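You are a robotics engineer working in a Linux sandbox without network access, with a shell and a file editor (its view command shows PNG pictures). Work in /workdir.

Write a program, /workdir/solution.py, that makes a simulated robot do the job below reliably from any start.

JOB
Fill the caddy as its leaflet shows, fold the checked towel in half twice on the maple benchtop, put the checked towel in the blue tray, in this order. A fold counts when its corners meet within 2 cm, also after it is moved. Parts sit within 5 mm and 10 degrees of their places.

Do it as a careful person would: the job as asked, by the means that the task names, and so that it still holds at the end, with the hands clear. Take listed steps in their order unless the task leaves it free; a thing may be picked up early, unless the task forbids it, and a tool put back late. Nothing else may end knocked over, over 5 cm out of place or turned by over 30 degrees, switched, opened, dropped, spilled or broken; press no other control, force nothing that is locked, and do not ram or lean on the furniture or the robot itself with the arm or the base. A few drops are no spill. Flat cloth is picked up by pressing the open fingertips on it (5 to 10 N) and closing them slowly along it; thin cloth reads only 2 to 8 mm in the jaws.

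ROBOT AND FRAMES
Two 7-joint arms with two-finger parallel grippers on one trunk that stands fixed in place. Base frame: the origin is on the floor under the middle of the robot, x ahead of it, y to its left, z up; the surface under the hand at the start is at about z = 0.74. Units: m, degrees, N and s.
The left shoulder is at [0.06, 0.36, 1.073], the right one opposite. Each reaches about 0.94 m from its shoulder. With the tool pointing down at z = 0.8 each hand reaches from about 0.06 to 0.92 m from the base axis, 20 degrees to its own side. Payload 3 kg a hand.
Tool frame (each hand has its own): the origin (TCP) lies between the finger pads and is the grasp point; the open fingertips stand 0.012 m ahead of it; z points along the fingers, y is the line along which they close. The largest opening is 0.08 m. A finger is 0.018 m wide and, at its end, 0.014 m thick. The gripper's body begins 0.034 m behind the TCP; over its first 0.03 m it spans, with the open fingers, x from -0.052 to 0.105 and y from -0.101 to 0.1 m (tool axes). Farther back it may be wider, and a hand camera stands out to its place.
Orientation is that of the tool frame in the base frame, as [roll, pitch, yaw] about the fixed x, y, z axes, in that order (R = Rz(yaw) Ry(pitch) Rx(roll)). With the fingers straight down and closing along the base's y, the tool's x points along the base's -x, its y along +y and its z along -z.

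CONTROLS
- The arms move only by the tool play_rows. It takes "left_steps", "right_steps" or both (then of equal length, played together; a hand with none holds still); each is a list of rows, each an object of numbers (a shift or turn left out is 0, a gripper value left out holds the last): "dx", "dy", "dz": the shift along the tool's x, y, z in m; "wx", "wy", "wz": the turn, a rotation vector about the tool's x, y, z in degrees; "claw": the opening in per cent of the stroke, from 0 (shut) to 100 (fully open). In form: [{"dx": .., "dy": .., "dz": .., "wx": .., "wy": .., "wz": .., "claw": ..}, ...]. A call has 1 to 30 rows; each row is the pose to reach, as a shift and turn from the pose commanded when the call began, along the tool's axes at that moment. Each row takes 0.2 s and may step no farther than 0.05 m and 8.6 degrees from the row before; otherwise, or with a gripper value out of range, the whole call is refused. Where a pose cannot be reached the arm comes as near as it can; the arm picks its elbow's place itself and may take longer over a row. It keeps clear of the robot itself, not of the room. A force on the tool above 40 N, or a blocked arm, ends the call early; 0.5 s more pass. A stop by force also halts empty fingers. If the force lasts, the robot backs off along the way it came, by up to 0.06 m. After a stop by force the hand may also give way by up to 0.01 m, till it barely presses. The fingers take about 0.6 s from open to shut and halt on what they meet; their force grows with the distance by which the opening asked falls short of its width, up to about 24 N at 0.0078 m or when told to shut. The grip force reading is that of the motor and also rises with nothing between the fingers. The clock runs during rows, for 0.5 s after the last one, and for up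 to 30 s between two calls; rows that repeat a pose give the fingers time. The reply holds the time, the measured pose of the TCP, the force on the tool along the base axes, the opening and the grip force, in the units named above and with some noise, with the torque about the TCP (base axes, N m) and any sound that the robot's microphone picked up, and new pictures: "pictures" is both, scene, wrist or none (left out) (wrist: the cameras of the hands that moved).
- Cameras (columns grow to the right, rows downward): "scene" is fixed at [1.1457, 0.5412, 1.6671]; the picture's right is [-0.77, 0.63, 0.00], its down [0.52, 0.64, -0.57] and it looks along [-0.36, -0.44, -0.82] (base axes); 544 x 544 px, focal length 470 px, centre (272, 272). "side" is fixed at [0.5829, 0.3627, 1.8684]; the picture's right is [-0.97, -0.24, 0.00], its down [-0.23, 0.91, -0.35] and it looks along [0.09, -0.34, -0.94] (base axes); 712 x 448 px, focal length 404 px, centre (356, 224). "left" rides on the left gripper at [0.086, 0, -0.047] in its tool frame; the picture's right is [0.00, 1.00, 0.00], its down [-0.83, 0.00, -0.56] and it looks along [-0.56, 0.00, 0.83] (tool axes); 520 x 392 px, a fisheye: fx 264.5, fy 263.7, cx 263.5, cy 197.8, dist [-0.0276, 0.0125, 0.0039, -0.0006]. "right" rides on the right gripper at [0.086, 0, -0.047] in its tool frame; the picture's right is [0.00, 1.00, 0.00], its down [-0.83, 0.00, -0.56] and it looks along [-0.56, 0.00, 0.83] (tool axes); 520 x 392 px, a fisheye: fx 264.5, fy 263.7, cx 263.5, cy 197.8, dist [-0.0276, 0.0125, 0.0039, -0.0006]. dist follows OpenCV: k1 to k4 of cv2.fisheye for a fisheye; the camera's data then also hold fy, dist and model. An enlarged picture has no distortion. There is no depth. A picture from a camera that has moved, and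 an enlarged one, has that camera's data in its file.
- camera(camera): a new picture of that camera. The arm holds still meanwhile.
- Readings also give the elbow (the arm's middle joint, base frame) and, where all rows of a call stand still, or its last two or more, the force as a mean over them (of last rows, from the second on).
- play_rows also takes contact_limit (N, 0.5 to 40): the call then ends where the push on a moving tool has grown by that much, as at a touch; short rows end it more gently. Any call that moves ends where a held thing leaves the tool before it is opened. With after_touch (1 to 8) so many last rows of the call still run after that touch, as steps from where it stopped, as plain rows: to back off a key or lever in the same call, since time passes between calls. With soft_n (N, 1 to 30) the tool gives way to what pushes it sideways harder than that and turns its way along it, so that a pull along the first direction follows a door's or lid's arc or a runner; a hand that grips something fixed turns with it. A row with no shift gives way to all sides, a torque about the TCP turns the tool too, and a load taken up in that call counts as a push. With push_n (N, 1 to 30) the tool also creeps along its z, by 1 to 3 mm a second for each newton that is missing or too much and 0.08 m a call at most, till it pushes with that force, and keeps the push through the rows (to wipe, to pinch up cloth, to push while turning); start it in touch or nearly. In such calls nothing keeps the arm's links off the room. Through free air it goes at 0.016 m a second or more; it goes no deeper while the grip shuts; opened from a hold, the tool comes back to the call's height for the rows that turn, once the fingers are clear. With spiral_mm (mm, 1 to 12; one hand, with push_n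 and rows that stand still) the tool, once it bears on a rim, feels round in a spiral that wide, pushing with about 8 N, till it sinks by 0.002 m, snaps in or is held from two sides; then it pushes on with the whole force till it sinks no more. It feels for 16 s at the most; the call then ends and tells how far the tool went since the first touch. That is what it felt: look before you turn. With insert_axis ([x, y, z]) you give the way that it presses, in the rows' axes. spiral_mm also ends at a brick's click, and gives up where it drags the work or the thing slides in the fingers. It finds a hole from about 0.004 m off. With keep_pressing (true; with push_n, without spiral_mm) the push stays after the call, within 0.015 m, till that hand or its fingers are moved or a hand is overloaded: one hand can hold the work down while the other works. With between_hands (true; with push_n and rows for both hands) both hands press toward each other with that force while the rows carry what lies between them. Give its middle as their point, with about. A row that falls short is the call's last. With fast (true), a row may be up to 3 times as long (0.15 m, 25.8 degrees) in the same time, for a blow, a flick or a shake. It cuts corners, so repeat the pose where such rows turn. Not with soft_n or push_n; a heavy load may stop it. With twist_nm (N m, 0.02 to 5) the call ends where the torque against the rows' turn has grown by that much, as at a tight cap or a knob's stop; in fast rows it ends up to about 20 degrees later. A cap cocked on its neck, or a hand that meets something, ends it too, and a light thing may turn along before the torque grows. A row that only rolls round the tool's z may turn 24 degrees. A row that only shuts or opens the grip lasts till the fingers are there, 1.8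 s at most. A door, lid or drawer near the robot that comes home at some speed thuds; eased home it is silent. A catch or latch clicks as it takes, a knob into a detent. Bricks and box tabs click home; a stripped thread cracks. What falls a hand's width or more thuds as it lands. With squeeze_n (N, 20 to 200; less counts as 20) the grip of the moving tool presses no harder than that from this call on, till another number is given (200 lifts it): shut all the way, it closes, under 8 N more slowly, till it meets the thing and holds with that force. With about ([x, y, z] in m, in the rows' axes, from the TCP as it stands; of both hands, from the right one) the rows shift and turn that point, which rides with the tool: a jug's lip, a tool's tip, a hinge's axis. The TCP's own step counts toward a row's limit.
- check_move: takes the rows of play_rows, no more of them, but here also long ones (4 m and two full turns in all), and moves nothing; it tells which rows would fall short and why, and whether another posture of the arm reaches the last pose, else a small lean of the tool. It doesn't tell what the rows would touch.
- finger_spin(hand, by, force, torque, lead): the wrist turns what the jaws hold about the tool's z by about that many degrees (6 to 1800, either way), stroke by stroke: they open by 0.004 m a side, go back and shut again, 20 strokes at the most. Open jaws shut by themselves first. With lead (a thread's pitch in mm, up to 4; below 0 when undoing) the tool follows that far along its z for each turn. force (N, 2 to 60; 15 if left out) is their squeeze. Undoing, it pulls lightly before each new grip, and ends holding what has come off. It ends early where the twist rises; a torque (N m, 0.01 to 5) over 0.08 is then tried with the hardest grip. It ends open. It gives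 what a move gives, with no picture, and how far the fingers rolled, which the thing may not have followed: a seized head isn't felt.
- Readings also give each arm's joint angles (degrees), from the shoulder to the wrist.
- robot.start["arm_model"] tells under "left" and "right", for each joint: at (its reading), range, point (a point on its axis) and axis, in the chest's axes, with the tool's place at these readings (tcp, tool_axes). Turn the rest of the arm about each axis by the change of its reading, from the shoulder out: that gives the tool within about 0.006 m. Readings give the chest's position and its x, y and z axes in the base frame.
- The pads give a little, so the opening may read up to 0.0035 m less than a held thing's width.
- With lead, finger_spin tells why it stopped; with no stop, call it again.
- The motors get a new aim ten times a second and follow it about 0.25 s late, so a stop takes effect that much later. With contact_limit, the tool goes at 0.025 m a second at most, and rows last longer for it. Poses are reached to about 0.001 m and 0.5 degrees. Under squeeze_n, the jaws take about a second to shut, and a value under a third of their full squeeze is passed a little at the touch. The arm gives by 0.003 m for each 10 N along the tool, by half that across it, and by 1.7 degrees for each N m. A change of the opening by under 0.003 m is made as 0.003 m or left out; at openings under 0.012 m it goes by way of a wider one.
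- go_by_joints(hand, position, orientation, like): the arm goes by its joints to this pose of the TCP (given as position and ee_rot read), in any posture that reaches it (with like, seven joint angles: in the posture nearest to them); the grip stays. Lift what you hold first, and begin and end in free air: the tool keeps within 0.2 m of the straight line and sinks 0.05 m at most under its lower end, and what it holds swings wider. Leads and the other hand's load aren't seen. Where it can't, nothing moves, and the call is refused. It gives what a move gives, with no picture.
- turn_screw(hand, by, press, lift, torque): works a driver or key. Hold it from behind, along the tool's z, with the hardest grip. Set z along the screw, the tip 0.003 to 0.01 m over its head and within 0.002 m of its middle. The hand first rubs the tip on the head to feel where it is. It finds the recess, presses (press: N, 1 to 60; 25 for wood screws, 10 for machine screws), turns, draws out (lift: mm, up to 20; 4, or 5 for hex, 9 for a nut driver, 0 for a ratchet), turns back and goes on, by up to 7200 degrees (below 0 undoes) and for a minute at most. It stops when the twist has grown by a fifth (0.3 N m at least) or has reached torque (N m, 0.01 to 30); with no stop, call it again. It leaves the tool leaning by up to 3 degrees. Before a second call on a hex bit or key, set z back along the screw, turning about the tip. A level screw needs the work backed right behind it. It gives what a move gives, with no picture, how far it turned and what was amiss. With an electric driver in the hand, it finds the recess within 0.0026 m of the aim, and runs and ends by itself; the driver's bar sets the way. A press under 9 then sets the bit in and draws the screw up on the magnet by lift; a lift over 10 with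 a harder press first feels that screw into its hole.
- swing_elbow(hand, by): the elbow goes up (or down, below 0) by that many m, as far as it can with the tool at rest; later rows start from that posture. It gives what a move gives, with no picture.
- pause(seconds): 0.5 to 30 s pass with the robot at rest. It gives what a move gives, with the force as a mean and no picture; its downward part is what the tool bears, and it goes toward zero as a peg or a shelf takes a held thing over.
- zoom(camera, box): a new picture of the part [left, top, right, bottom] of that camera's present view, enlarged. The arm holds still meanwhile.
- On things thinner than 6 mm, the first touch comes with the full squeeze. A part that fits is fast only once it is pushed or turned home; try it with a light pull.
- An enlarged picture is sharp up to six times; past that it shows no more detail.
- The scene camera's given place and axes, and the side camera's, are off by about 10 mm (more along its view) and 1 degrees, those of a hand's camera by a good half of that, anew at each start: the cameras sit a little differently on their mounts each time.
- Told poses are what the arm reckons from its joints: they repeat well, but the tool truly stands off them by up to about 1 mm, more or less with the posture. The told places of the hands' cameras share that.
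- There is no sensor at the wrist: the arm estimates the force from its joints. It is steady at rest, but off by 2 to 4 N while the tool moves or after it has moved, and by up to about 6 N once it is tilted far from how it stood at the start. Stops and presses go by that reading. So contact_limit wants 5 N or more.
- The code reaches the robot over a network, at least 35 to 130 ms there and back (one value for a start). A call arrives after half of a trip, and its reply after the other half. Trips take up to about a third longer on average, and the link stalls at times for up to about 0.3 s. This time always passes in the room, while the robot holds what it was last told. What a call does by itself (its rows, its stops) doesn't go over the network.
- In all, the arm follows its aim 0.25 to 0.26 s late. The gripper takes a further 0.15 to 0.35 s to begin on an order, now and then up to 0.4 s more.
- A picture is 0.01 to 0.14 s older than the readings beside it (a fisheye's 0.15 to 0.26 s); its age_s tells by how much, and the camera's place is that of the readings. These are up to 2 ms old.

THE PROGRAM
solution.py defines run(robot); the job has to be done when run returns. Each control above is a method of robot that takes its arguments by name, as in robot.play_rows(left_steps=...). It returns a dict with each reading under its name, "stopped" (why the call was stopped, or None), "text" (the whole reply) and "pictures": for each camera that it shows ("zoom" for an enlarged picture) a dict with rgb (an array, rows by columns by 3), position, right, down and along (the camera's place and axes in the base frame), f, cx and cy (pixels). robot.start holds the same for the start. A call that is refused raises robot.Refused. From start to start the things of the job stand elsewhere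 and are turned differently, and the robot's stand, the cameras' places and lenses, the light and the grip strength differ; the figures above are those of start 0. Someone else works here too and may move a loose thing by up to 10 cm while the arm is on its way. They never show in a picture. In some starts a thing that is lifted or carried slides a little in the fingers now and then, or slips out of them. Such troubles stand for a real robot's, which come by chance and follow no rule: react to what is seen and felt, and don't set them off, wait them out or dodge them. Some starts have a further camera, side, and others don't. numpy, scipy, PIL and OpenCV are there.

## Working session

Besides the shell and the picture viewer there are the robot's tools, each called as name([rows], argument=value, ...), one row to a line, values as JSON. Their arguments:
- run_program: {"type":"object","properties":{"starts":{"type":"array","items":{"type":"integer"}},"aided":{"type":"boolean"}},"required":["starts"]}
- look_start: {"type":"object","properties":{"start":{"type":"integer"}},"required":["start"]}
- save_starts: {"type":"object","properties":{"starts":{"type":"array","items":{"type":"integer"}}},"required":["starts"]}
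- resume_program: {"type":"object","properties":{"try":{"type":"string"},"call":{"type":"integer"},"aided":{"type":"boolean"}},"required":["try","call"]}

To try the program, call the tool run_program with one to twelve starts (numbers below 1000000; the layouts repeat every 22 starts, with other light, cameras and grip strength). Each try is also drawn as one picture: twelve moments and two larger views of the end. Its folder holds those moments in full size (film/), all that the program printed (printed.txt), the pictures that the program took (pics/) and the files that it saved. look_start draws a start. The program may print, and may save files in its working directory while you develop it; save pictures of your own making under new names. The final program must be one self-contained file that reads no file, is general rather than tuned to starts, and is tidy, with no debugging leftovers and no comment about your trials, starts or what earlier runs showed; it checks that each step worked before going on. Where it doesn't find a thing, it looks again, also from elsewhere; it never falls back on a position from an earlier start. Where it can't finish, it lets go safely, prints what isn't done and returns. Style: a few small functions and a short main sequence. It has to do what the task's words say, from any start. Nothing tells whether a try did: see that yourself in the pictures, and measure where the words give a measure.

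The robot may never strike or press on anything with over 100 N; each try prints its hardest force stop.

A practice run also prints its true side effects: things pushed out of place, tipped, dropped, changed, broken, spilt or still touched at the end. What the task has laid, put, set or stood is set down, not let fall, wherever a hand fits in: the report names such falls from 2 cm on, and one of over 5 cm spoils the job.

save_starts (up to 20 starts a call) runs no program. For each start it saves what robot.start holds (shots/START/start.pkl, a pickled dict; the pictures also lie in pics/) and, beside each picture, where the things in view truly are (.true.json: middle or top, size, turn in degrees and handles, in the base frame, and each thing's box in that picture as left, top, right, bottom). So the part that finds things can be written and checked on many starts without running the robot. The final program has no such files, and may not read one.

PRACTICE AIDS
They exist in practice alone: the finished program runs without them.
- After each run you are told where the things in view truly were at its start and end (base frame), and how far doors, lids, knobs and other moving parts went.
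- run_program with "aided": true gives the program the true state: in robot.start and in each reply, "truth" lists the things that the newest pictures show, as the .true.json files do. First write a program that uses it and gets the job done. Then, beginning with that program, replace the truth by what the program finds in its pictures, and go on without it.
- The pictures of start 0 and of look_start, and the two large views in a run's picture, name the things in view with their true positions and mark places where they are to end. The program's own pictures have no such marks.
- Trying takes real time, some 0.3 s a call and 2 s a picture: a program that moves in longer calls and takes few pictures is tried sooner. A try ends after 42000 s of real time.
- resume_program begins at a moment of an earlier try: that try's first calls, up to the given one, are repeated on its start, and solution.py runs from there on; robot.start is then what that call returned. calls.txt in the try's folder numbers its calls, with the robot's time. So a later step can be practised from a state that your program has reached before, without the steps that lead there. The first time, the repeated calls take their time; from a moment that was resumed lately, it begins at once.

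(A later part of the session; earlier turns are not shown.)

```bash
cd /workdir && cat dev/p3_caddy.py dev/p5_main.py
```

```text
# Filling the caddy. A grip is a pose told from a spot's place and heading.

POTS = {"mustard pot": (-0.0896, 0.03), "cayenne tin": (-0.0255, 0.03), "cornstarch shaker": (0.0366, 0.03),
        "salt shaker": (0.1005, 0.03)}
SEATS = {**POTS, "tablespoon": (-0.0638, -0.04), "teaspoon": (0.0628, -0.04)}  # in the leaflet's order
SCOOP_GRIPS = {"tablespoon": (0.036, (-0.029, -0.0016, 0.025, 34, 14, -8)),  # by the bowl, leaning away from the pots
               "teaspoon": (0.012, (0.017, 0, 0.02, 0, 0, -10))}  # by the handle
MARKS = {"mustard pot": (0.0765, 0, -1), "cayenne tin": (0.053, 1, 1), "cornstarch shaker": (0.0865, 0, 1),
         "salt shaker": (0.067, 0, 1)}  # where holes, print or a lack of seeds tell a pot's top from its base
PARTS_AREA, PARTS_MIDDLE = (0.5, 1.03, -0.7, 0.14), -0.28
SPARE_PLACES = field(0.62, 0.72, -0.59, -0.15, 0.03).reshape(-1, 2)  # where a fallen part may be put down
CLEAR, ROUNDS = BENCH + 0.19, 20
Plan = namedtuple("Plan", "pick put goal width")


def seat(spots, name):
    return np.r_[placed(np.r_[SEATS[name], 0], spots["caddy"])[:2], 0.006, spots["caddy"][3], 0, 0]


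def seated(spots, name, spot):
    x, y, z, heading, tilt, _ = spot - seat(spots, name)
    return np.hypot(x, y) < 0.004 and z < 0.0035 and abs(wrap(heading, SHAPES[name].symmetry)) < 8 and not tilt


def around(spot):
    return np.clip(np.repeat(spot[:2], 2) + [-0.2, 0.2, -0.2, 0.2], [0.51, 0.7, -0.69, -0.5], [0.8, 0.97, 0, 0.2])


def end_for_end(name, spot):
    return spot + np.r_[turn(spot[3]) @ [SHAPES[name].solid[:, 2].max(), 0], 0, 180, 0, 0]


def gilded(view):
    """A copy of the view in which the mustard's seeds and label have the colour of its lid, and the rest is wood."""
    red, green, blue = np.moveaxis(np.nan_to_num(view.logs), -1, 0)
    disc = cv2.getStructuringElement(cv2.MORPH_ELLIPSE, (11, 11))
    seeds = cv2.morphologyEx(red, cv2.MORPH_CLOSE, disc) - cv2.morphologyEx(red, cv2.MORPH_OPEN, disc) > 0.15
    mask = seeds | (red - green < view.wood[1] - 0.18) | (blue - green < view.wood[2] - 0.22)
    painted, wood = copy(view), view.wood[0] + np.array([view.wood[1], 0, view.wood[2]])
    gold = cv2.GaussianBlur(cv2.medianBlur(mask.astype(np.uint8), 9).astype(float), (0, 0), 1)[..., None] * [0, 0, -0.5]
    painted.logs = np.where(np.isnan(view.logs), np.nan, wood + gold).astype(np.float32)
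    return painted


def find_lying(name, views):
    """A toppled pot. Which end is its top is left open."""
    shape = SHAPES[name]._replace(colour=(ANY, *SHAPES[name].colour[1:]))
    stances = [(np.ptp(shape.solid[:, twist // 90]) / 2, 90, twist) for twist in range(0, shape.symmetry, 90)]
    views = [gilded(view) for view in views] if name == "mustard pot" else views
    guesses = [guess for stance in stances for guess in search(shape, views, PARTS_AREA, stance, 5)]
    fits = [fit(shape, guess, views, reaches=WIDE).spot for guess in guesses]
    merits = [0.8 * relief(shape, spot, views) * min(2 * tint(shape, spot, views), 1) for spot in fits]
    return Find(fits[np.argmax(merits)], max(merits))


def find_tipped(shape, views, last):
    """A scoop that lies on its side or its rim, on the bench or the caddy's ledge."""
    middle, (radius, height) = shape.solid[:, 0].mean(), shape.solid[:, 1:].max(0)
    slope = (radius - 0.006) / (shape.handle[0].max() - middle)
    stances = [(radius + middle * slope, 90, side * (90 - np.degrees(slope))) for side in (1, -1)] + [(height, 180, 90)]
    return find(shape, views, around(last), [*stances, *np.add(stances, [0.012, 0, 0])])


def locate(spots, name, views, area=PARTS_AREA):
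    """Brings the thing's spot up to date, and tells whether it was seen. A pocket is allowed to hide some of a part."""
    def merit(found):
        return found.quality * (1.5 if free and seated(spots, name, found.spot) else 1)

    shape, free, last = SHAPES[name], name in SEATS, spots.get(name)
    best = Find(np.zeros(6), 0) if last is None else fit(shape, last, views, free and not last[4])
    if merit(best) < 0.6 or last[4]:
        best = max(best, find(shape, views, area, [(0, 0, 0), (0.012, 0, 0)][:1 + free], free_height=free), key=merit)
    if last is not None and free and merit(best) < (0.8 if shape.handle else 0.6):
        best = max(best, find_tipped(shape, views, last) if shape.handle else find_lying(name, views), key=merit)
    if merit(best) < 0.35:
        return False
    spot = spots[name] = best.spot
    if free and not spot[4]:
        on_caddy = room(np.r_[spot[:2], BENCH + 0.006], {"caddy": spots["caddy"]}) < 0 or spot[2] > 0.005
        spot[2] = max(spot[2], 0.006) * on_caddy
    return True


def survey(arms, spots, y):
    """Looks from above, and gives the names of the things that were seen."""
    views = arms.overlook("right", y)
    afresh = "caddy" not in spots or not locate(spots, "caddy", views)
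    if afresh:
        calibrate(spots, "caddy", views, PARTS_AREA)
    seen = [name for name in ("caddy", *SEATS) if locate(spots, name, views)]
    if afresh and seen:
        refine(spots, seen, views)
    return seen


def confirm(arms, name, spot):
    found = fit(SHAPES[name], spot, [arms.look("right")], tinted=False)
    expect(found.quality > 0.33 + 0.17 * (name != "caddy" and not spot[2]), f"the {name} is not where it should be")
    return found.spot


def find_top(arms, name, spot):
    """Looks from both ends at a pot that lies along the bench, and gives its spot with the top at the proper end."""
    def grain(guess):
        mark, side = gripping(guess, [height, 0, on_flank * guess[2], 0, 0, 0])[:3], np.sign(wrap(guess[3]))
        arms.move({"right": [[mark[0], mark[1] + 0.03 * side, BENCH + 0.13, -85 * side, 10, 0]]}, hold=2)
        view = arms.look("right")
        patch = view.sample(view.pixels(mark) + field(-7, 8, -7, 8, 1))[..., 1]
        return sign * np.std(patch - cv2.GaussianBlur(patch, (0, 0), 2))

    height, on_flank, sign = MARKS[name]
    arms.move({"right": [[*spot[:2], CLEAR, 0, 0, 0]]})
    return max(spot, end_for_end(name, spot), key=grain)


def gripping(spot, grips):
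    poses = np.array(grips, float)
    poses[..., :2] = poses[..., :2] @ turn(spot[3]).T
    poses[..., :4] += spot[:4] + [0, 0, BENCH, 0]
    poses[..., 3] = within_turn("right", poses[..., 3])
    return poses


def room(points, others):
    """How far the points are from the bench and the other things."""
    gap = 3 * (points[..., 2] - BENCH + 0.002)
    for name, spot in others.items():
        shape = SHAPES[name]
        local = (points - placed(np.zeros(3), spot)) @ Rotation.from_euler("ZYZ", spot[3:], degrees=True).as_matrix()
        for block in shape.lines[:2] if shape.symmetry == 360 else [shape.solid]:
            outside = np.maximum(block.min(0) * [1, 1, 0] - local, local - block.max(0))
            if shape.symmetry == 1:
                outside[..., 0] = np.hypot(local[..., 0], local[..., 1]) - block[:, 0].max()
            gap = np.minimum(gap, outside.max(-1))
    return gap


def ease(poses, opening, others):
    """The margin that each pose leaves to the other things and to the arm's limits."""
    points = gripper(opening) @ rotation(poses).as_matrix().transpose(0, 2, 1) + poses[:, None, :3]
    wrist = poses[:, 3] - np.degrees(np.arctan2(poses[:, 1] + 0.36, poses[:, 0] - 0.06))
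    margins = [room(points, others).min(1), 0.8 * spare_reach("right", poses) + 0.004, (150 - np.abs(wrist - 45)) / 300]
    return np.minimum(np.min(margins, 0), 0.012) - 4e-5 * np.abs(poses[:, 4:]).sum(1) - 5e-6 * np.abs(poses[:, 3])


def next_move(spots, name, others, balked):
    """Where the part goes next, its width in the jaws, and sets of grips to take it and to leave it with."""
    shape, spot = SHAPES[name], spots[name]
    top = shape.solid[:, 2].max()
    if name in SCOOP_GRIPS and (spot[2] or balked):
        return free_scoop(name, spot, others, balked)
    if spot[4]:
        return stand_pot(name, spot, others)
    if name in POTS:
        turns, width = [range(0, 360, 10)] if shape.symmetry == 1 else [[90], [270]], np.ptp(shape.solid[:, 0])
        grips = [[[0, 0, top - depth, yaw, lean, 0] for yaw in yaws]
                 for yaws, lean, depth in product(turns, range(-35, 36, 5), (0.017, 0.013, 0.009))]
    else:
        width, (x, y, z, yaw, pitch, roll) = SCOOP_GRIPS[name]
        grips = [[[x, y, z, yaw, pitch, roll]], [[x, y, z, yaw + 180, -pitch, -roll]]]
    return seat(spots, name), width, zip(grips, grips)


def stand_pot(name, spot, others):
    """The move for a toppled pot: it is stood up where it lies or, without room for that, laid ready elsewhere."""
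    solid = SHAPES[name].solid
    top, width = solid[:, 2].max(), np.ptp(solid[:, int(spot[5] == 0)])
    pick, put = [[top - 0.017, 0, 0.004, 0, -45, 0]], [[0, 0, top - 0.017, 0, 45, 0]]

    def freedom(lying):
        ways = [lying, end_for_end(name, lying)]
        poses = np.vstack([[*gripping(way, pick), *gripping(way * [1, 1, 0, 1, 0, 0], put)] for way in ways])
        return min(ease(poses, width + 0.016, others).min(), room(placed(solid, lying) + [0, 0, 0.002], others).min())

    places = [np.r_[place, spot[2], 90, spot[4:]] for place in SPARE_PLACES]
    goal = max(places, key=lambda place: freedom(place) - 0.005 * np.hypot(*(place - spot)[:2]))
    if abs(wrap(spot[3] + 90, 180)) < 25 and freedom(spot) > min(0.004, freedom(goal) - 0.006):
        return spot * [1, 1, 0, 1, 0, 0], width, [(pick, put)]
    goal = goal if wrap(spot[3]) > 0 else end_for_end(name, goal)
    grips = [[[top / 2 + off, 0, *rest]] for off, *rest
             in product((0, -0.02, 0.02), (0.004, 0.009), (0, 180), range(-30, 31, 10), (-15, 0, 15))]
    return goal, width, zip(grips, grips)


def rolling_grips(name, spot):
    """Grips on a tipped scoop's bowl, each with a pitch at which it rolls onto its next face when it is let go."""
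    solid = SHAPES[name].solid
    (radius, height), (drop, y) = solid[:, 1:].max(0), solid[:, 0].mean() * turn(spot[5])[:, 0]
    if spot[4] == 90:
        place, ways = (height - 0.015, y, 0.008 - drop), [(180, 15, -45), (0, -28, 32)]
    else:
        place, ways = (0, y, 0.021 - height), [(0, 32, -45), (0, -45, 32), (180, 32, -45), (180, -45, 32)]
    return 2 * radius, [([*place, yaw, pitch, 0], last_pitch) for yaw, pitch, last_pitch in ways]


def shifting_grips(name, spot):
    """Sets of grips, on the bowl and on the handle, by which a scoop can be moved as it lies, each with its pitch."""
    def fan(place, spread):
        yaws = np.add.outer([0, 180], np.linspace(-spread, spread, 5)).ravel() + 90 * bool(spot[4])
        return [([*place, *angles], angles[1]) for angles in product(yaws, range(-30, 31, 10), range(-15, 16, 5))]

    solid = SHAPES[name].solid
    bowl = placed(solid.mean(0), np.r_[0, 0, 0.01 - BENCH, 0, spot[4:]])
    yield np.ptp(solid[:, 2 if spot[4] == 90 else 1]), fan(bowl, 15 if spot[4] == 90 else 40)
    if not spot[4]:
        yield 0.012, fan([0.005, 0, bowl[2] + 0.003], 15) + fan([0.017, 0, bowl[2] + 0.003], 15)


def free_scoop(name, spot, others, balked):
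    """The move for a scoop that lies awkwardly: it is put down in the open and, if it can be, a face nearer upright."""
    options = []
    for width, choices in [rolling_grips(name, spot)] * bool(spot[4] and not balked) + [*shifting_grips(name, spot)]:
        margins = ease(gripping(spot, [grip for grip, _ in choices]), width + 0.016, others)
        options.append((min(margins.max(), 0.002), width, *choices[margins.argmax()]))
    _, width, pick, pitch = max(options, key=lambda option: option[0])
    put = [0, 0, 0.022, pick[3], pitch, pick[5]]

    def freedom(goal):
        way = np.linspace(gripping(spot, pick), gripping(goal, put), 12)[1:]
        disc = placed(np.vstack([ring(diameter, 10) for diameter in (40, 100, 160)]), goal)
        return min(ease(raised(way, 0.02), width, others).min(), room(disc, others).min())

    places = [np.r_[place, 0, heading, 0, 0] for place, heading in product(SPARE_PLACES, (-90, 90))]
    goal = max(places, key=lambda place: freedom(place) - 0.01 * np.hypot(place[0] - 0.68, place[1] - spot[1]))
    return goal, width, [([pick], [put])]


def plan_move(spots, name, balked):
    others = {key: spot for key, spot in spots.items() if key != name}
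    goal, width, choices = next_move(spots, name, others, balked)
    best = -np.inf
    for picks, puts in choices:
        start, end = gripping(spots[name], picks), gripping(goal, puts)
        taking, leaving = ease(start, width + 0.016, others)[:, None], ease(end, width + 0.008, others)
        merit = np.minimum(taking, leaving) + 0.1 * (taking + leaving) - 1e-5 * np.abs(start[:, 3:4] - end[:, 3])
        merit -= 0.4 * picks[0][2]
        if merit.max() > best:
            pick, put = np.unravel_index(merit.argmax(), merit.shape)
            best, margin = merit.max(), min(taking[pick, 0], leaving[put])
            plan = Plan(picks[pick], puts[put], goal, width)
    expect(margin > -0.015, f"the hand cannot get at the {name}")
    return plan


def holds_part(arms, width):
    return abs(arms.width("right") - width + 0.002) < 0.006


def pick_up(arms, spots, name, plan):
    def sighted():
        return spots[name] if name in POTS and spots[name][4] else confirm(arms, name, spots[name])

    hover = at_height(gripping(spots[name], plan.pick), CLEAR)
    halfway = (arms.pose("right") + hover) / 2 * [1, 1, 1, 1, 0, 0]
    arms.move({"right": [halfway, hover]}, opening=plan.width + 0.016, hold=2)
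    spots[name] = sighted()
    pose = gripping(spots[name], plan.pick)
    arms.move({"right": [raised(pose, 0.04)]}, step=0.02, hold=2)
    expect(np.hypot(*(sighted() - spots[name])[:2]) < 0.005, f"the {name} has moved")
    expect(lower(arms, pose, 8) < 0.004, f"something is in the way to the {name}")
    arms.grip(["right"], 0)
    expect(holds_part(arms, plan.width), f"the fingers missed the {name}")
    return pose


def lower(arms, pose, force=6):
    """Goes gently down to the pose, and tells how far above it the hand came to rest."""
    arms.move({"right": [pose]}, step=0.005, contact_limit=force)
    return arms.pose("right")[2] - pose[2]


def carry(arms, pose, width, lift):
    here = arms.pose("right")
    level = max(pose[2] + lift, here[2])
    arms.move({"right": [at_height(here, level)]}, step=0.015)
    arms.move({"right": [at_height(pose, level)]}, step=0.025)
    arms.move({"right": [raised(pose, 0.035)]}, step=0.012, hold=2)
    expect(holds_part(arms, width), "the part has slipped out")


def insert(arms, pose, slack):
    """Lowers the held part into its pocket, feeling for it if the part stops more than the slack too high."""
    if all(lower(arms, raised(pose, -0.005), force) > slack + 0.005 for force in (6, 15)):
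        down = rotation(pose).inv().apply([0, 0, -1]).tolist()
        arms.call("play_rows", right_steps=[{}] * 5, push_n=9, spiral_mm=4, insert_axis=down)
        expect(arms.pose("right")[2] < pose[2] + slack, "the part does not go into its pocket")


def let_go(arms, width, back=0):
    """Opens the jaws, draws them back along the fingers by that much, and rises."""
    arms.grip(["right"], width + 0.008)
    here = arms.pose("right")
    clear = here - np.r_[rotation(here).apply([0, 0, back]), 0, 0, 0]
    arms.move({"right": [clear, at_height(clear, CLEAR)]}, step=0.02, hold=2)


def move_part(arms, spots, name, balked):
    """Takes the part to its pocket; a fallen one is first put upright, one move at a time."""
    plan = plan_move(spots, name, balked)
    if name in POTS and plan.goal[4] < spots[name][4]:
        spots[name] = find_top(arms, name, spots[name])
        plan = plan_move(spots, name, balked)
    into_caddy = seated(spots, name, plan.goal)
    lift = 0.105 if name in POTS and np.hypot(*(plan.goal - spots[name])[:2]) > 0.01 else 0.035
    taken, goal = pick_up(arms, spots, name, plan), plan.goal
    try:
        carry(arms, gripping(goal, plan.put), plan.width, lift)
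        if into_caddy:
            spots["caddy"] = confirm(arms, "caddy", spots["caddy"])
            goal = seat(spots, name)
            arms.move({"right": [raised(gripping(goal, plan.put), 0.032)]}, hold=1)
            insert(arms, gripping(goal, plan.put), 0.01 if name in POTS else 0.004)
        else:
            lower(arms, raised(gripping(goal, plan.put), -0.012))
    except Mishap:
        spots[name] = spots[name] + (arms.pose("right") - taken) * [1, 1, 0, 1, 0, 0]
        arms.grip(["right"], 0)
        if holds_part(arms, plan.width):
            carry(arms, taken, plan.width, lift)
            lower(arms, raised(taken, -0.005))
        raise
    spots[name] = goal
    let_go(arms, plan.width, 0 if into_caddy else 0.03)
    if into_caddy:
        spots[name] = confirm(arms, name, goal)


def fill_caddy(arms, spots):
    """Puts the parts in, in order, and looks everything over after each mishap and at the end."""
    loose, setbacks = list(SEATS), 0
    for _ in range(ROUNDS):
        focus = spots[loose[0]][1] if loose and loose[0] in spots else PARTS_MIDDLE
        try:
            seen = survey(arms, spots, (PARTS_MIDDLE + focus) / 2 + (0, 0, 0.08, -0.1)[setbacks % 4])
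            loose = [name for name in SEATS if name not in seen or not seated(spots, name, spots[name])]
            if not loose:
                return arms.park("right")
            for name in list(loose):
                expect("caddy" in seen and name in seen, f"the caddy or the {name} was not seen")
                move_part(arms, spots, name, balked=setbacks % 3 == 2)
                setbacks = 0
                if not seated(spots, name, spots[name]):
                    break
                loose.remove(name)
        except Mishap as mishap:
            print(f"Looking again: {mishap}.")
            setbacks = 0 if isinstance(mishap, Slip) else setbacks + 1
            let_go(arms, arms.width("right"))
            if setbacks > 1:
                arms.park("right")
    raise Mishap("not in the caddy: " + ", ".join(loose))


def stand_down(arms):
    """Lays on the bench any cloth that the hands still hold, and takes them away."""
    holding = [hand for hand in SIDE if CLOTH < arms.width(hand) < 0.0115]
    for hand in SIDE:
        arms.move({hand: [at_height(arms.pose(hand), max(arms.pose(hand)[2], BENCH + 0.12))]})
        if hand not in holding:
            arms.park(hand)
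    if holding:
        ways = {hand: [facing(hand, 0.7, arms.pose(hand)[1], height, 0) for height in (0.2, 0.04)] for hand in holding}
        arms.move(ways)
        arms.grip(holding, 0.04)
        stand_down(arms)


def run(robot):
    arms, spots = Arms(robot), {}
    undone = ["fill the caddy", "fold the towel twice", "put the towel in the tray"]
    try:
        for hand in SIDE:
            arms.park(hand)
        fill_caddy(arms, spots)
        undone.pop(0)
        find_tray(arms, spots)
        lane = free_lane(arms, spots)
        spread(arms, lane)
        under = fold_forward(arms, lane)
        corner = fold_sideways(arms, lane, under)
        undone.pop(0)
        take_stack(arms, lane, corner[1] - STACK_INSET)
        lay_in_tray(arms, lane, spots)
        arms.park("left")
    except (Mishap, ValueError) as mishap:
        print(f"Stopped: {mishap}. Not done: {', '.join(undone)}.")
        try:
            stand_down(arms)
        except Mishap:
            arms.grip(SIDE, 0.04)
```

```bash
cd /workdir && cat dev/p4_towel.py
```

```text
# The towel. Before each fold its near hem hangs a little over the bench's edge, so that the jaws can take its faces.

CHECK, HALF_WIDTH, DIAGONAL = 0.0392, 0.157, 30
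MARGINS = {"free": 0.035, "other": 0.023}  # from each short hem to the first red stripe
OUT_OF_SQUARE = (-0.005, 0.005)  # the offset of the open corners at which the corners of the crease meet as well
OVERHANG, JAWS_OUT, INSET, STACK_INSET = 0.021, 0.015, 0.016, 0.025
CLOTH, LOOSE = 0.0007, 0.012  # the least width of jaws that hold cloth, and one at which it slides between them
TRAY_AREA, TOWEL_VIEW = (0.5, 1.05, 0.1, 0.7), [0.62, 0.08, 1.02, 0, -8, 0]
ELBOW_OUT = [-40, 60, 58, 140, -145, 65, 35]
Lane = namedtuple("Lane", "edge middle")


def find_tray(arms, spots):
    for y in (0.39, 0.3, 0.48):
        views = arms.overlook("left", y)
        calibrate(spots, "tray", views, TRAY_AREA)
        if fit(SHAPES["tray"], spots["tray"], views).quality > 0.5:
            return arms.park("left")
    raise Mishap("the tray was not seen")


def free_lane(arms, spots):
    """The bench's front edge, and the middle of a lane between the caddy and the tray that both hands reach across."""
    arms.move({"right": [TOWEL_VIEW]}, hold=2)
    grid = field(0.45, 0.65, -0.2, 0.3, 0.001)
    wood = (np.abs(arms.look("right").chart(grid, 0)[..., 2]) < 0.09).mean(1)
    right, left = (placed(np.vstack(SHAPES[name].lines), spots[name])[:, 1] for name in ("caddy", "tray"))
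    middle = max((right.max() + left.min()) / 2, min(left.min() - HALF_WIDTH - 0.025, 0.055))
    return Lane(grid[np.argmax(wood > wood.max() / 2), 0, 0], np.clip(middle, 0.01, 0.07))


def see_towel(arms, hand, lane, height):
    """The points of the bench that the towel covers, and the redness of each. The hand rises until it sees them."""
    grid = field(lane.edge + 0.005, 1.05, -0.3, 0.65, 0.001)
    for _ in range(3):
        redness, blueness = np.moveaxis(arms.look(hand).chart(grid, height), -1, 0)[1:]
        checks = (redness > 0.3) & (np.abs(blueness - 0.2) < 0.15)
        if checks.sum() > 150:
            alike = np.abs(blueness - np.median(blueness[checks]) - 0.015) < 0.09
            cloth = cv2.morphologyEx(alike.astype(np.uint8), cv2.MORPH_OPEN, np.ones((5, 5)))
            patches = cv2.connectedComponents(cloth * cv2.dilate(cloth * (redness > 0.05), np.ones((75, 75))))[1]
            chosen = patches == np.bincount(patches[checks], cloth[checks]).argmax()
            return grid[chosen], redness[chosen]
        arms.move({hand: [raised(arms.pose(hand), 0.03)]}, hold=2)
    raise Mishap("the towel was not seen")


def outermost(points, direction):
    return points[np.argmax(points @ turn(direction)[:, 0])]


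def front_corner(arms, hand, lane, hem, overhang=OVERHANG, height=0.002):
    """Where a drooping corner would lie if it were flat, told by a stripe that is followed from the towel's middle."""
    points, redness = see_towel(arms, hand, lane, height)
    near = points[:, 0] < lane.edge + 0.005 + 2 * CHECK
    x, out, redness = points[near, 0], SIDE[hand] * points[near, 1], redness[near]
    rows = np.unique(x)
    expect(len(rows) > 70, "the towel does not reach the bench's edge")
    border = np.polyfit(rows, [out[x == row].max() - 0.003 for row in rows], 1)
    waves, end = (redness - redness.mean()) * np.exp(2j * np.pi * x / CHECK), lane.edge - overhang
    for inset in np.arange(3, -0.5, -0.5):
        strip = np.abs((np.polyval(border, x) - out) / CHECK - inset - 0.5) < 0.5
        if strip.sum() > 2000:
            end += wrap(np.angle(waves[strip].sum()) * CHECK / (2 * np.pi) - MARGINS[hem] - end, CHECK)
    return np.array([end, SIDE[hand] * np.polyval(border, end)])


def bearing(vector):
    return np.degrees(np.arctan2(vector[1], vector[0]))


def pinching(hand, place, yaw, roll=0):
    """The most upright pose in which the hand reaches that place on the bench."""
    poses = np.array([[*place, BENCH + 0.013, yaw, pitch, roll] for pitch in sorted(range(-40, 41, 2), key=abs)])
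    return poses[np.argmax(np.minimum(spare_reach(hand, poses), 0.003))]


def facing(hand, x, y, height, tilt, skew=0, heading=0):
    """A pose for holding a hem: camera outward, fingers a little splayed, tilted about a line that may be skewed."""
    yaw = heading - SIDE[hand] * (90 + skew)
    turned = rotation([0, 0, 0, yaw, 0, -SIDE[hand] * tilt]) * Rotation.from_euler("y", 9 + skew, degrees=True)
    return np.r_[x, y, BENCH + height, wrap(turned.as_euler("ZYX", degrees=True) - [180 + yaw, 0, 180]) + [yaw, 0, 0]]


def level(x, y, height, spin=0):
    """A pose of the right hand with its fingers pointing ahead."""
    return np.array([x, y, BENCH + height, 90, spin, 90])


def draw(arms, routes, step=0.02, hold=0):
    """Moves hands that hold the towel."""
    arms.move(routes, step=step, hold=hold)
    expect(all(arms.width(hand) > CLOTH for hand in routes), "the towel has slipped out")


def glide(arms, poses, **options):
    """Moves jaws that lie loosely round the cloth. It may come off a pad then."""
    try:
        arms.move({hand: [pose] for hand, pose in poses.items()}, **options)
    except Slip:
        glide(arms, poses, **options)


def draw_hem(arms, origins, stations, **options):
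    """Moves both hands through stations of forward shift, height and tilt."""
    draw(arms, {hand: [facing(hand, x + ahead, y, height, tilt) for ahead, height, tilt in stations]
                for hand, (x, y) in origins.items()}, **options)


def pinch(arms, hand, pose, opening, slide):
    """Presses the open fingertips on the cloth and shuts them slowly along it. Tells whether they hold it."""
    arms.move({hand: [raised(pose, 0.012)]}, step=0.03, opening=opening)
    arms.move({hand: [raised(pose, -0.008)]}, step=0.004, contact_limit=5)
    shares = np.clip(np.arange(-2, 14) / 10, 0, 1).tolist()
    rows = [{"claw": claw(opening * (1 - shut)), "dy": -slide * shut} for shut in shares]
    arms.call("play_rows", push_n=7, **{hand + "_steps": rows})
    glide(arms, {hand: raised(arms.pose(hand), 0.006)}, opening=0, hold=2)
    return arms.width(hand) > CLOTH


def pinch_corner(arms, hand, lane, viewpoint, direction, grip, opening, slide=0, height=0.002):
    """Pinches the corner that points in the direction, at the pose which grip gives for it and the towel's points."""
    for _ in range(4):
        arms.move({hand: [at_height(arms.pose(hand), viewpoint[2]), viewpoint]}, opening=opening, hold=2)
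        points = see_towel(arms, hand, lane, height)[0]
        rough = outermost(points, direction)
        arms.move({hand: [raised(grip(rough, points), 0.08)]}, hold=2)
        corner = outermost(see_towel(arms, hand, lane, height)[0], direction)
        if np.linalg.norm(corner - rough) < 0.015 and pinch(arms, hand, grip(corner, points), opening, slide):
            return corner
    raise Mishap("the towel could not be pinched")


def drag(arms, lane, origins, lengths, hem, overhang):
    """Drags the towel on by the hands' lengths. Gives its tail's corners, and by how much each overhangs too far."""
    draw_hem(arms, {hand: np.add(origins[hand], [length, 0]) for hand, length in zip(SIDE, lengths)},
             [(-0.057, 0.11, 10), (0, 0.075, 20), (0, 0.075, 20), (-0.067, 0.13, 10), (-0.142, 0.16, 0)], hold=2)
    tail = {hand: front_corner(arms, hand, lane, hem, overhang) for hand in SIDE}
    return tail, np.array([lane.edge - OVERHANG - tail[hand][0] for hand in SIDE])


def lay_tail(arms, lane, origins, hem):
    """Hangs the towel before the bench and drags it on until its tail overhangs just enough. Gives those corners."""
    first = np.array([0.307, 0.309])
    for gain in (1, 0.8, 0.6, 0.6):
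        draw_hem(arms, origins, [(-0.04, 0.39, 0), (-0.04, 0.19, 0), (0.09, 0.16, 0)], step=0.03)
        tail, excess = drag(arms, lane, origins, first, hem, OVERHANG + 0.005)
        lengths, first = first, first + 0.6 * np.minimum(excess, 0.008)
        for _ in range(4):
            if excess.min() > -0.009 and excess.max() > 0.002:
                lengths = lengths + gain * (excess - 0.3 * excess[::-1]) - 0.002
                tail, excess = drag(arms, lane, origins, lengths, hem, OVERHANG)
        flat = tail["left"][1] - tail["right"][1] > 2 * HALF_WIDTH - 0.012
        if flat and excess.min() > -0.009 and excess.max() < 0.006:
            return tail
    raise Mishap("the towel does not lie straight")


def spread(arms, lane):
    """Lifts the towel by its side edges, close to its free hem, and drags it flat over the bench's edge."""
    from_side, from_hem, opening = 0.013, 0.052, 0.05

    def near_grip(corner, points):
        heading = bearing(outermost(points, 72) - corner)
        return pinching("right", corner + turn(heading) @ [from_side, -from_hem], heading)

    def far_grip(corner, points):
        heading = bearing(corner - arms.pose("right")[:2]) - 7
        return pinching("left", corner + turn(heading) @ [-from_side, -from_hem], heading - 180)

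    pinch_corner(arms, "right", lane, TOWEL_VIEW, 135, near_grip, opening)
    aside = [lane.edge + 0.068, 0.147, BENCH + 0.04, 3, 8, -30]
    draw(arms, {"right": [raised(arms.pose("right"), 0.015), aside]}, step=0.015)
    pinch_corner(arms, "left", lane, [0.8, 0.24, 0.98, -160, -20, 0], 65, far_grip, opening)
    half = HALF_WIDTH - from_side - 0.004
    swing = [(0.155, 0.11, 0.16, -60), (0.13, 0.07, 0.31, -30), (0.07, lane.middle, 0.4, 0)]
    draw(arms, {hand: [raised(arms.pose(hand), 0.035)] + [
        [*turn(angle) @ [0, side * half] + [lane.edge + ahead, y], BENCH + height, angle - 90 * side, 0, 0]
        for ahead, y, height, angle in swing] for hand, side in SIDE.items()})
    origin = lane.edge - from_hem - opening / 2 + 0.016
    lay_tail(arms, lane, {hand: [origin, lane.middle + side * half] for hand, side in SIDE.items()}, "other")
    places = {hand: arms.pose(hand)[:2] for hand in SIDE}
    draw_hem(arms, places, [(0.075, 0.13, 10), (0.13, 0.075, 20), (0.14, 0.04, 20)])
    arms.grip(SIDE, 0.04)
    arms.move({hand: [raised(arms.pose(hand), 0.06)] for hand in SIDE}, step=0.012)
    arms.move({hand: [facing(hand, lane.edge + 0.07, places[hand][1], 0.18, 0)] for hand in SIDE})


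def see_corner(arms, hand, lane, y, hem, height=0.002):
    arms.swing(hand, facing(hand, lane.edge - 0.05, y, 0.11, 50), ELBOW_OUT)
    return front_corner(arms, hand, lane, hem, height=height)


def enclose_hem(arms, lane, places, stroke=0):
    """Brings loose jaws to the faces of the overhanging hem. A stroke out toward the corners uncurls their tips."""
    def go(ahead, out, height, tilt, **options):
        glide(arms, {hand: facing(hand, lane.edge - JAWS_OUT + ahead, y + SIDE[hand] * out, height, tilt)
                     for hand, y in places.items()}, **options)

    go(-0.045, -stroke, 0.008, 82, opening=0.075)
    go(0, -stroke, 0.002, 86, step=0.01)
    arms.grip(places, LOOSE)
    go(0, stroke / 4, 0.005, 82, step=0.008)
    go(0, 0, 0.003, 80, step=0.008)


def fold_forward(arms, lane):
    """The first fold: the near corners are lifted, and come down on the far ones. Gives the lower layer's corners."""
    held = {hand: see_corner(arms, hand, lane, lane.middle + side * 0.14, "other") for hand, side in SIDE.items()}
    leads = {hand: lane.edge - JAWS_OUT - held[hand][0] for hand in SIDE}
    expect(min(leads.values()) > -0.005, "the towel does not hang far enough over the edge")
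    places = {hand: held[hand][1] - side * INSET for hand, side in SIDE.items()}
    enclose_hem(arms, lane, places, 0.03)
    arms.grip(SIDE, 0)
    origins = {hand: [lane.edge - leads[hand], places[hand]] for hand in SIDE}
    draw_hem(arms, origins, [(0, 0.06, 60), (0.02, 0.21, 20)], step=0.03)
    tail = lay_tail(arms, lane, origins, "free")
    shift = np.mean([tail[hand][1] - held[hand][1] for hand in SIDE]) + 0.006
    goals = {hand: [tail[hand][0] + leads[hand] + 0.007 - 0.0035 * SIDE[hand], places[hand] + shift] for hand in SIDE}
    draw_hem(arms, goals, [(0.105, 0.15, 25), (0.045, 0.1, 50)], step=0.015)
    draw_hem(arms, goals, [(0.012, 0.055, 65), (0, 0.025, 72)], step=0.009)
    arms.grip(SIDE, LOOSE)
    glide(arms, {hand: arms.pose(hand) + [-0.04, 0, 0.005, 0, 0, 0] for hand in SIDE}, step=0.008)
    return tail


def turn_over(start, end):
    """A hand's way over a fold. It ends with a low pull that draws the upper layer taut."""
    share = np.linspace(0, 1, 25)[1:]
    landing = end - [0, 0.022, 0, 0, 0, 0]
    radius = (landing[1] - start[1]) / 2
    way = start + np.outer(share, landing - start)
    way[:, 1] = start[1] + radius * (1 - np.cos(np.pi * share))
    way[:, 2] += 0.9 * radius * np.sin(np.pi * share)
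    return [*way, *np.linspace(landing, end, 5)[1:]]


def fold_sideways(arms, lane, under):
    """The second fold: the right corners are turned over onto the left ones, while the left hand leads the crease."""
    def crease_grip(corner, points):
        return raised(pinching("left", corner + [-0.012, 0.002], -180, 5), 0.003)

    upper = {hand: see_corner(arms, hand, lane, under[hand][1] - SIDE[hand] * INSET, "other", 0.005) for hand in SIDE}
    expect(all(np.linalg.norm(upper[hand] - under[hand]) < 0.018 for hand in SIDE), "the first fold is askew")
    left, right = ((upper[hand] + under[hand]) / 2 for hand in SIDE)
    goal = left + OUT_OF_SQUARE
    start = level(lane.edge - JAWS_OUT, right[1] + INSET, 0.004)
    end = level(start[0] + goal[0] - right[0], goal[1] - INSET, 0.024, -180)
    arms.move({"right": [start + [-0.045, 0, 0.006, 0, 0, 0]]}, opening=0.06)
    arms.move({"right": [start]}, step=0.01)
    arms.grip(["right"], 0)
    viewpoint = [lane.edge + 0.14, start[1] + 0.05, 0.93, -180, 0, 0]
    middle = pinch_corner(arms, "left", lane, viewpoint, -45, crease_grip, 0.04, 0.02, 0.008)[1] + HALF_WIDTH
    crease = arms.pose("left")
    across = np.array([crease[0] + end[0] - start[0], 2 * middle - crease[1], BENCH + 0.033, -180, 0, -10])
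    draw(arms, {"right": turn_over(raised(start, 0.004), end), "left": turn_over(crease, across)}, step=0.04)
    leave_fold(arms, lane, across, end)
    top = see_corner(arms, "left", lane, left[1] - STACK_INSET, "free", 0.009)
    expect(np.linalg.norm(top - goal) < 0.022, "the second fold is askew")
    return top


def leave_fold(arms, lane, left, right):
    """Slips the hands, which are at these poses, off the second fold."""
    arms.grip(["left"], 0.04)
    arms.move({"left": [left + [0, 0.01, 0.004, 0, 0, 20], left + [0, 0.055, 0.008, 0, 0, 20],
                        [lane.edge + 0.09, right[1] + 0.04, 0.92, -180, 0, 0]]}, step=0.015)
    arms.grip(["right"], LOOSE)
    glide(arms, {"right": right - [0.04, 0, 0, 0, 0, 0]}, step=0.008)
    arms.move({"right": [level(lane.edge - 0.07, 0.1, 0.11, -150), level(0.48, -0.25, 0.21)]})
    arms.park("right")


def take_stack(arms, lane, y):
    """Lifts all four layers by their corner, along their diagonal, so that they hang flat.

    The corner is first bent up in loose jaws, as it will be when it is let go, so that the layers end flush."""
    lift = [facing("left", *turn(-DIAGONAL) @ [ahead, 0] + [lane.edge, y], height, tilt, DIAGONAL)
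            for ahead, height, tilt in ((0.02, 0.07, 25), (0.08, 0.17, 20), (0.15, 0.28, 10))]
    for thickness in (0.0038, 0.0038, 0.002):
        enclose_hem(arms, lane, {"left": y})
        glide(arms, {"left": facing("left", lane.edge - 0.012, y + 0.002, 0.011, 55, DIAGONAL)})
        glide(arms, {"left": facing("left", lane.edge - 0.007, y + 0.001, 0.018, 30, DIAGONAL)})
        arms.grip(["left"], 0)
        if arms.width("left") > thickness:
            return draw(arms, {"left": lift})
        arms.grip(["left"], 0.02)
        glide(arms, {"left": facing("left", lane.edge - 0.05, y, 0.03, 55)}, step=0.015)
    raise Mishap("the folded towel could not be gripped")


def over_tray(tray, ahead, height, tilt, skew=DIAGONAL):
    """A pose over the diagonal that the towel will have in the tray, told from the place of its held corner."""
    heading = wrap(tray[3], 180)
    place = turn(-DIAGONAL) @ [ahead, 0] + [-0.072, HALF_WIDTH / 2 - STACK_INSET]
    return facing("left", *tray[:2] + turn(heading) @ place, height, tilt, skew, heading)


def tray_stays(arms, spots):
    """Looks at the tray again, and tells whether it is where it was."""
    before = spots["tray"]
    return locate(spots, "tray", [arms.look("left")], TRAY_AREA) and np.hypot(*(spots["tray"] - before)[:2]) < 0.015


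def lay_in_tray(arms, lane, spots):
    """Lays the hanging towel down in the tray, its lowest corner first."""
    stations = [(0.165, 0.25, 35), (0.165, 0.2, 35), (0.1, 0.14, 25), (0.035, 0.07, 25, 15), (0, 0.028, 25, 0)]
    for attempt in range(5):
        draw(arms, {"left": [over_tray(spots["tray"], 0.11, 0.27 + 0.015 * attempt, 22)]}, step=0.03, hold=3)
        if tray_stays(arms, spots):
            way = [over_tray(spots["tray"], *station) for station in stations]
            draw(arms, {"left": way[:-1]}, step=0.013, hold=1)
            if tray_stays(arms, spots):
                break
            draw(arms, {"left": way[::-1][2:]})
    else:
        raise Mishap("the tray was not seen")
    draw(arms, {"left": way[-1:]}, step=0.013)
    arms.grip(["left"], 0.03)
    away = [over_tray(spots["tray"], *station) for station in ((-0.02, 0.06, 25, 0), (0.03, 0.24, 5, 0))]
    arms.move({"left": away}, step=0.012, hold=2)
    cloth = (see_towel(arms, "left", lane, 0.012)[0] - spots["tray"][:2]) @ turn(spots["tray"][3])
    expect((np.abs(cloth) < [0.137, 0.117]).all(1).mean() > 0.95, "the towel does not lie within the tray")
```

```bash
cd /workdir && cat dev/x15.py dev/x16.py dev/x6.py dev/dbg.py dev/st.sh; diff <(sed -n '/^def stand_pot/,/^def rolling/p' dev/old_p3_088.txt) <(sed -n '/^def stand_pot/,/^def rolling/p' dev/p3_caddy.py)
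```

```text
# scoop drop harness: pots must be in already (or get put in). Drops scoops in odd poses, then lets fill_caddy recover.
import random
_move_part, _carry = move_part, carry
class Done(Exception): pass
def run(robot):
    global move_part
    rnd = random.Random(int(abs(robot.start['right_position'][1]) * 1e5) + SEED)
    arms, spots, todo = Arms(robot), {}, {name: list(kinds) for name, kinds in DROPS.items()}
    def move_part(arms, spots, name, balked):
        global carry
        t = TRUTH.get(NAMES[name]); note('   STATE', name, spots[name], t and (t['centre'], t['yaw'], t['tilt']))
        carry = _carry
        if todo.get(name) and not spots[name][2] and not balked:
            def carry(arms, pose, width, lift):
                global carry
                carry, kind, here = _carry, todo[name].pop(0), arms.pose('right')
                arms.move({'right': [at_height(here, pose[2] + lift)]}, step=0.015)
                drop(arms, spots, name, kind, here, pose, lift, rnd)
                note('   DROP', name, kind, arms.pose('right')); arms.grip(['right'], 0.075); arms.call('pause', seconds=1)
                raise Slip('harness drop')
        _move_part(arms, spots, name, balked)
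    if robot.start['t'] < 1:
        for hand in SIDE: arms.park(hand)
    else:
        survey(arms, spots, -0.28); todo = RESUMED
        for name in SEATS: spots.setdefault(name, np.r_[TRUTH[NAMES[name]]['centre'][:2], 0, 0, 0, 0])
    global print
    said, _print = [], __import__('builtins').print
    def print(*a):
        _print(*a); said.append(a)
        if len(said) > 4 and len(set(said[-5:])) == 1 and 'harness' not in a[0]: said.clear(); raise Mishap('stuck')
    try: fill_caddy(arms, spots)
    except Mishap as m: print('FAILED', m)
def drop(arms, spots, name, kind, here, pose, lift, rnd):
    if kind == 'late':
        s = 1 - rnd.uniform(0.012, 0.05) / np.hypot(*(pose - here)[:2])
        to = at_height(here + s * (pose - here), pose[2] + lift) + [0, rnd.uniform(-.01, .01), 0, rnd.uniform(-15, 15), 0, 0]
    elif kind == 'high':
        arms.move({'right': [at_height(here, BENCH + 0.15), [0.66, -0.33, BENCH + 0.15, 90, 0, 0]]})
        to = np.array([0.66, -0.33, BENCH + 0.105, 90, rnd.uniform(-25, 25), rnd.uniform(68, 80)])
    else:
        heading = spots[name][3] if name not in POTS else here[3] + 90
        axis = np.r_[turn(heading)[:, 0], 0] * kind * rnd.choice((1, -1))
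        e = (Rotation.from_rotvec(axis, degrees=True) * rotation(here)).as_euler('ZYX', degrees=True) - [180, 0, 180]
        to = np.r_[0.68, -0.33, BENCH + 0.08, here[3] + wrap(e[0] - here[3]), e[1], wrap(e[2])]
        arms.move({'right': [np.r_[to[:3], here[3:]]]}, step=0.025)
    arms.move({'right': [to]}, step=0.025)
SEED, DROPS, ROUNDS = 0, {'tablespoon': ['late', 'high', 'late'], 'teaspoon': ['late', 'high', 'high', 'late']}, 24
RESUMED = {'teaspoon': [55, 55]}
# pot topple harness (after x15.py)
_drop = drop
def drop(arms, spots, name, kind, here, pose, lift, rnd):
    if kind != 'topple': return _drop(arms, spots, name, kind, here, pose, lift, rnd)
    others = {k: s for k, s in spots.items() if k != name}; top = SHAPES[name].solid[:, 2].max()
    for attempt in range(3000):
        way = rnd.uniform(0, 360)
        axis = np.r_[turn(way + 90)[:, 0], 0] * rnd.uniform(50, 60)
        e = (Rotation.from_rotvec(axis, degrees=True) * rotation(here)).as_euler('ZYX', degrees=True) - [180, 0, 180]
        xy = here[:2] + [rnd.uniform(-.03, .03), rnd.uniform(-.05, .05)] if attempt < 1500 else np.array([rnd.uniform(.64, .74), rnd.uniform(-.5, -.1)])
        to = np.r_[xy, BENCH + top + 0.004, here[3] + wrap(e[0] - here[3]), e[1], wrap(e[2])]
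        lying = np.r_[xy - turn(way)[:, 0] * 0.04, 0.025, way, 90, 0]
        if xy[0] > 0.66 and ease(np.array([to]), 0.075, others)[0] > 0.003 and room(placed(SHAPES[name].solid, lying), others).min() > 0: break
    note('   TOPPLE', name, round(way))
    arms.move({'right': [at_height(to, BENCH + 0.19)]}, step=0.025); arms.move({'right': [to]}, step=0.02)
DROPS = {name: ['topple'] for name in POTS}; DROPS['teaspoon'] = ['late']; ROUNDS = 26
trace('find_top', lambda r, arms, name, spot: (name, spot[3], r[3]))
for _n in ('spread', 'fold_forward', 'fold_sideways', 'take_stack', 'lay_in_tray'):
    trace(_n, lambda r, arms, *a: (snap(arms)[0], 'call', arms.n, arms.reading['t'], *spread_now(), corners_now()) if TRUTH else ('call', arms.n))
trace('fill_caddy', lambda r, arms, spots: ('call', arms.n, arms.reading['t'], spots['caddy'], arms.mounts['right'].round(5).tolist()))
trace('find_tray', lambda r, arms, spots: ('call', arms.n, spots['tray'], LASTQ, arms.mounts['left'].round(5).tolist()))
run = logged_run(run)
# ---------------- development logging ----------------
import pickle, time, functools
np.set_printoptions(precision=3, suppress=True, linewidth=200)
LOG, TRUTH, T0 = [], {}, time.time()
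NAMES={'mustard pot':'wholegrain mustard pot','cayenne tin':'cayenne tin','cornstarch shaker':'cornstarch shaker','salt shaker':'small salt shaker','tablespoon':'tablespoon scoop','teaspoon':'teaspoon scoop','caddy':'seasoning caddy','tray':'blue tray'}
NOTE = open('note.txt', 'w')
def note(*a):
    print(*a, file=NOTE, flush=True)
_call = Arms.call
def _logged(self, control, **k):
    import sys
    r = _call(self, control, **k)
    self.n = getattr(self, 'n', 0) + 1
    global ARMS; ARMS = self
    tr = r.get('truth') or []
    for t in (tr['things'] if isinstance(tr, dict) else tr): TRUTH[t['name']] = t
    who = []; f = sys._getframe(1)
    while f and len(who) < 6:
        if f.f_code.co_name not in ('wrapped', 'move', 'look', 'see_towel', 'front_corner', '<listcomp>', '<dictcomp>', '<genexpr>'): who.append(f.f_code.co_name)
        f = f.f_back
    if control == 'camera':
        h = k['camera']
        LOG.append(dict(n=self.n, tag=who[0], who=who, cam=h, view=r['pictures'][h], truth=dict(TRUTH), pos=self.reading[h+'_position'], rot=self.reading[h+'_ee_rot'], width=self.width(h), mount=self.mounts[h], reading={a: b for a, b in self.reading.items() if a not in ('pictures', 'truth', 'text')}))
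        note(self.n, 'look', len(LOG) - 1, h, [w for w in who if w != 'lay_tail'][:2])
        if who[0] in ('fold_sideways', 'lay_in_tray'): note('   seen', len(LOG) - 1, corners_now())
    elif r.get('stopped') or 'spiral_mm' in k or 'push_n' in k:
        note(self.n, r['t'], who[:2], (r.get('stopped') or '')[:110], r['text'][:400] if 'spiral_mm' in k else '')
    elif control == 'play_rows' and ('short' in r['text'] or 'reach' in r['text']): note(self.n, who[:2], 'TEXT', r['text'][:500])
    return r
Arms.call = _logged
_grip = Arms.grip
def _lg(self, hands, opening):
    _grip(self, hands, opening)
    if self.n > 100 or TOWEL_ONLY: note('   grip', opening, [self.width(h) for h in hands])
Arms.grip = _lg; TOWEL_ONLY = False
def trace(name, show):
    inner = globals()[name]
    def wrapped(*a, **k):
        try: r = inner(*a, **k)
        except Mishap as m:
            note('   !!', name, m); raise
        note('  ', name, *show(r, *a)); return r
    globals()[name] = wrapped
def versus(name, s):
    t = TRUTH.get(NAMES[name])
    if not t or s is None: return ''
    c = placed(np.array([0, 0, t['size'][2] / 2]), s)
    return 'err', ((c - t['centre']) * 1000).round(1).tolist(), round(wrap(s[3] - t['yaw'], SHAPES[name].symmetry), 1), t['tilt']
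_fit = fit
def fit(*a, **k):
    global LASTQ
    r = _fit(*a, **k); LASTQ = round(r.quality, 2); return r
trace('locate', lambda r, spots, name, views, *a: (name, r, spots.get(name), round(_fit(SHAPES[name], spots[name], views).quality, 2) if name in spots else '', *versus(name, spots.get(name))))
trace('confirm', lambda r, arms, name, spot: (name, LASTQ, ((r - spot)[:4] * [1000, 1000, 1000, 1]).round(1), *versus(name, r)))
trace('plan_move', lambda r, spots, name, *a: (name, gripping(spots[name], r.pick), gripping(r.goal, r.put)))
trace('lower', lambda r, arms, *a: (round(r * 1000, 1), arms.width('right')))
class Png:
    def __init__(s, rgb): s.b = cv2.imencode('.png', np.ascontiguousarray(rgb, dtype=np.uint8))[1]
    def __reduce__(s): return eval, ("__import__('cv2').imdecode(b, 1)", {'b': s.b})
def logged_run(job):
    def run(robot):
        try: job(robot)
        finally:
            pickle.dump([{**d, 'view': {**d['view'], 'rgb': Png(d['view']['rgb'])}} for d in LOG], open('data.pkl', 'wb')); print('real', round(time.time() - T0), 'sim', ARMS.reading['t'])
    return run
def corners_now():
    t = TRUTH.get('checked towel')
    if not t: return ''
    c = np.array(t['own_corners']); flat = c.copy()
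    over = (c[:, 0] < 0.53) & (c[:, 2] < 0.741)
    flat[over, 0] = 0.53 - np.hypot(0.53 - c[over, 0], 0.741 - c[over, 2]); flat[over, 2] = 0.741
    return np.round(flat * 1000).astype(int).tolist()
def spread_now():
    c = np.array(TRUTH['checked towel']['own_corners']); d = lambda i, j: int(round(1000 * np.linalg.norm(c[i] - c[j])))
    return 'pairs', [d(0, 1), d(3, 2), d(0, 3), d(1, 2), d(0, 2), d(1, 3)], 'top', TRUTH['checked towel']['top_z']
if 'front_corner' in globals():
    trace('front_corner', lambda r, *a: ((r * 1000).round(1), corners_now()))
    trace('outermost', lambda r, *a: ((r * 1000).round(1), corners_now()))
    trace('free_lane', lambda r, *a: (np.array(r),))
    trace('pinch', lambda r, arms, hand, pose, *a: (r, pose, arms.width(hand), arms.pose(hand)[2]))
    def snap(arms):
        r = arms.call('zoom', camera='scene', box=[110, 120, 470, 480])
        LOG.append(dict(n=arms.n, tag='snap', cam='scene', view={'rgb': cv2.resize(r['pictures']['zoom']['rgb'], (520, 392), interpolation=cv2.INTER_AREA)}))
        return len(LOG) - 1, corners_now()
    trace('draw', lambda r, arms, *a: (arms.reading['t'], arms.width('left'), arms.width('right'), *(snap(arms) if SNAP else ())))
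SNAP = False
#!/bin/bash
cd /workdir; for d in runs/$1_*; do echo "== $d"; grep -E 'STATE (t|.*9[0-9]\.)|STATE t|DROP|!! |^   lower|left the|^   confirm t' $d/note.txt | awk '/STATE/{if(l!=p)print l; p=l; gsub(/ +/," "); l=$0; next} /lower/{l=l" L"$2; next} /DROP/{l=l" DROP "$3; next} /!!/{l=l" !!"$2; next} /confirm/{l=l" q"$3; next} /left the/{l=l" SLIP"} END{print l}' | sed 's/STATE //; s/tablespoon/T/; s/teaspoon/t/' | awk '{k=$0; sub(/^[^(]*\(/,"",k); sub(/\).*/,"",k); c[k]++; if(c[k]<=2) print}' | cut -c1-170; done
1c1
< def stand_pot(shape, spot, others):
---
> def stand_pot(name, spot, others):
3c3,4
<     top, width = shape.solid[:, 2].max(), np.ptp(shape.solid[:, int(spot[5] == 0)])
---
>     solid = SHAPES[name].solid
>     top, width = solid[:, 2].max(), np.ptp(solid[:, int(spot[5] == 0)])
6,8d6
<     def upright(lying):
<         return np.r_[lying[:2], 0, lying[3] + lying[5], 0, 0]
< 
10,11c8,10
<         poses = np.vstack([gripping(lying, pick), gripping(lying * [1, 1, 0, 1, 0, 0], put)])
<         return min(ease(poses, width + 0.016, others).min(), room(placed(shape.solid, lying), others).min())
---
>         ways = [lying, end_for_end(name, lying)]
>         poses = np.vstack([[*gripping(way, pick), *gripping(way * [1, 1, 0, 1, 0, 0], put)] for way in ways])
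>         return min(ease(poses, width + 0.016, others).min(), room(placed(solid, lying) + [0, 0, 0.002], others).min())
13,17c12,18
<     if abs(wrap(spot[3] + 90, 180)) < 30 and freedom(spot) > 0.004:
<         return upright(spot), width, [(pick, np.subtract(put, [0, 0, 0, spot[5], 0, 0]))]
<     places = [np.r_[place, spot[2], heading, spot[4:]] for place, heading in product(SPARE_PLACES, (-90, 90))]
<     goal = max(places, key=lambda place: freedom(place) - 0.01 * np.hypot(*(place - spot)[:2]))
<     grips = [[[top / 2, 0, 0.004, *angles]] for angles in product((0, 180), range(-25, 26, 5), (-15, 0, 15))]
---
>     places = [np.r_[place, spot[2], 90, spot[4:]] for place in SPARE_PLACES]
>     goal = max(places, key=lambda place: freedom(place) - 0.005 * np.hypot(*(place - spot)[:2]))
>     if abs(wrap(spot[3] + 90, 180)) < 25 and freedom(spot) > min(0.004, freedom(goal) - 0.006):
>         return spot * [1, 1, 0, 1, 0, 0], width, [(pick, put)]
>     goal = goal if wrap(spot[3]) > 0 else end_for_end(name, goal)
>     grips = [[[top / 2 + off, 0, *rest]] for off, *rest
>              in product((0, -0.02, 0.02), (0.004, 0.009), (0, 180), range(-30, 31, 10), (-15, 0, 15))]
```

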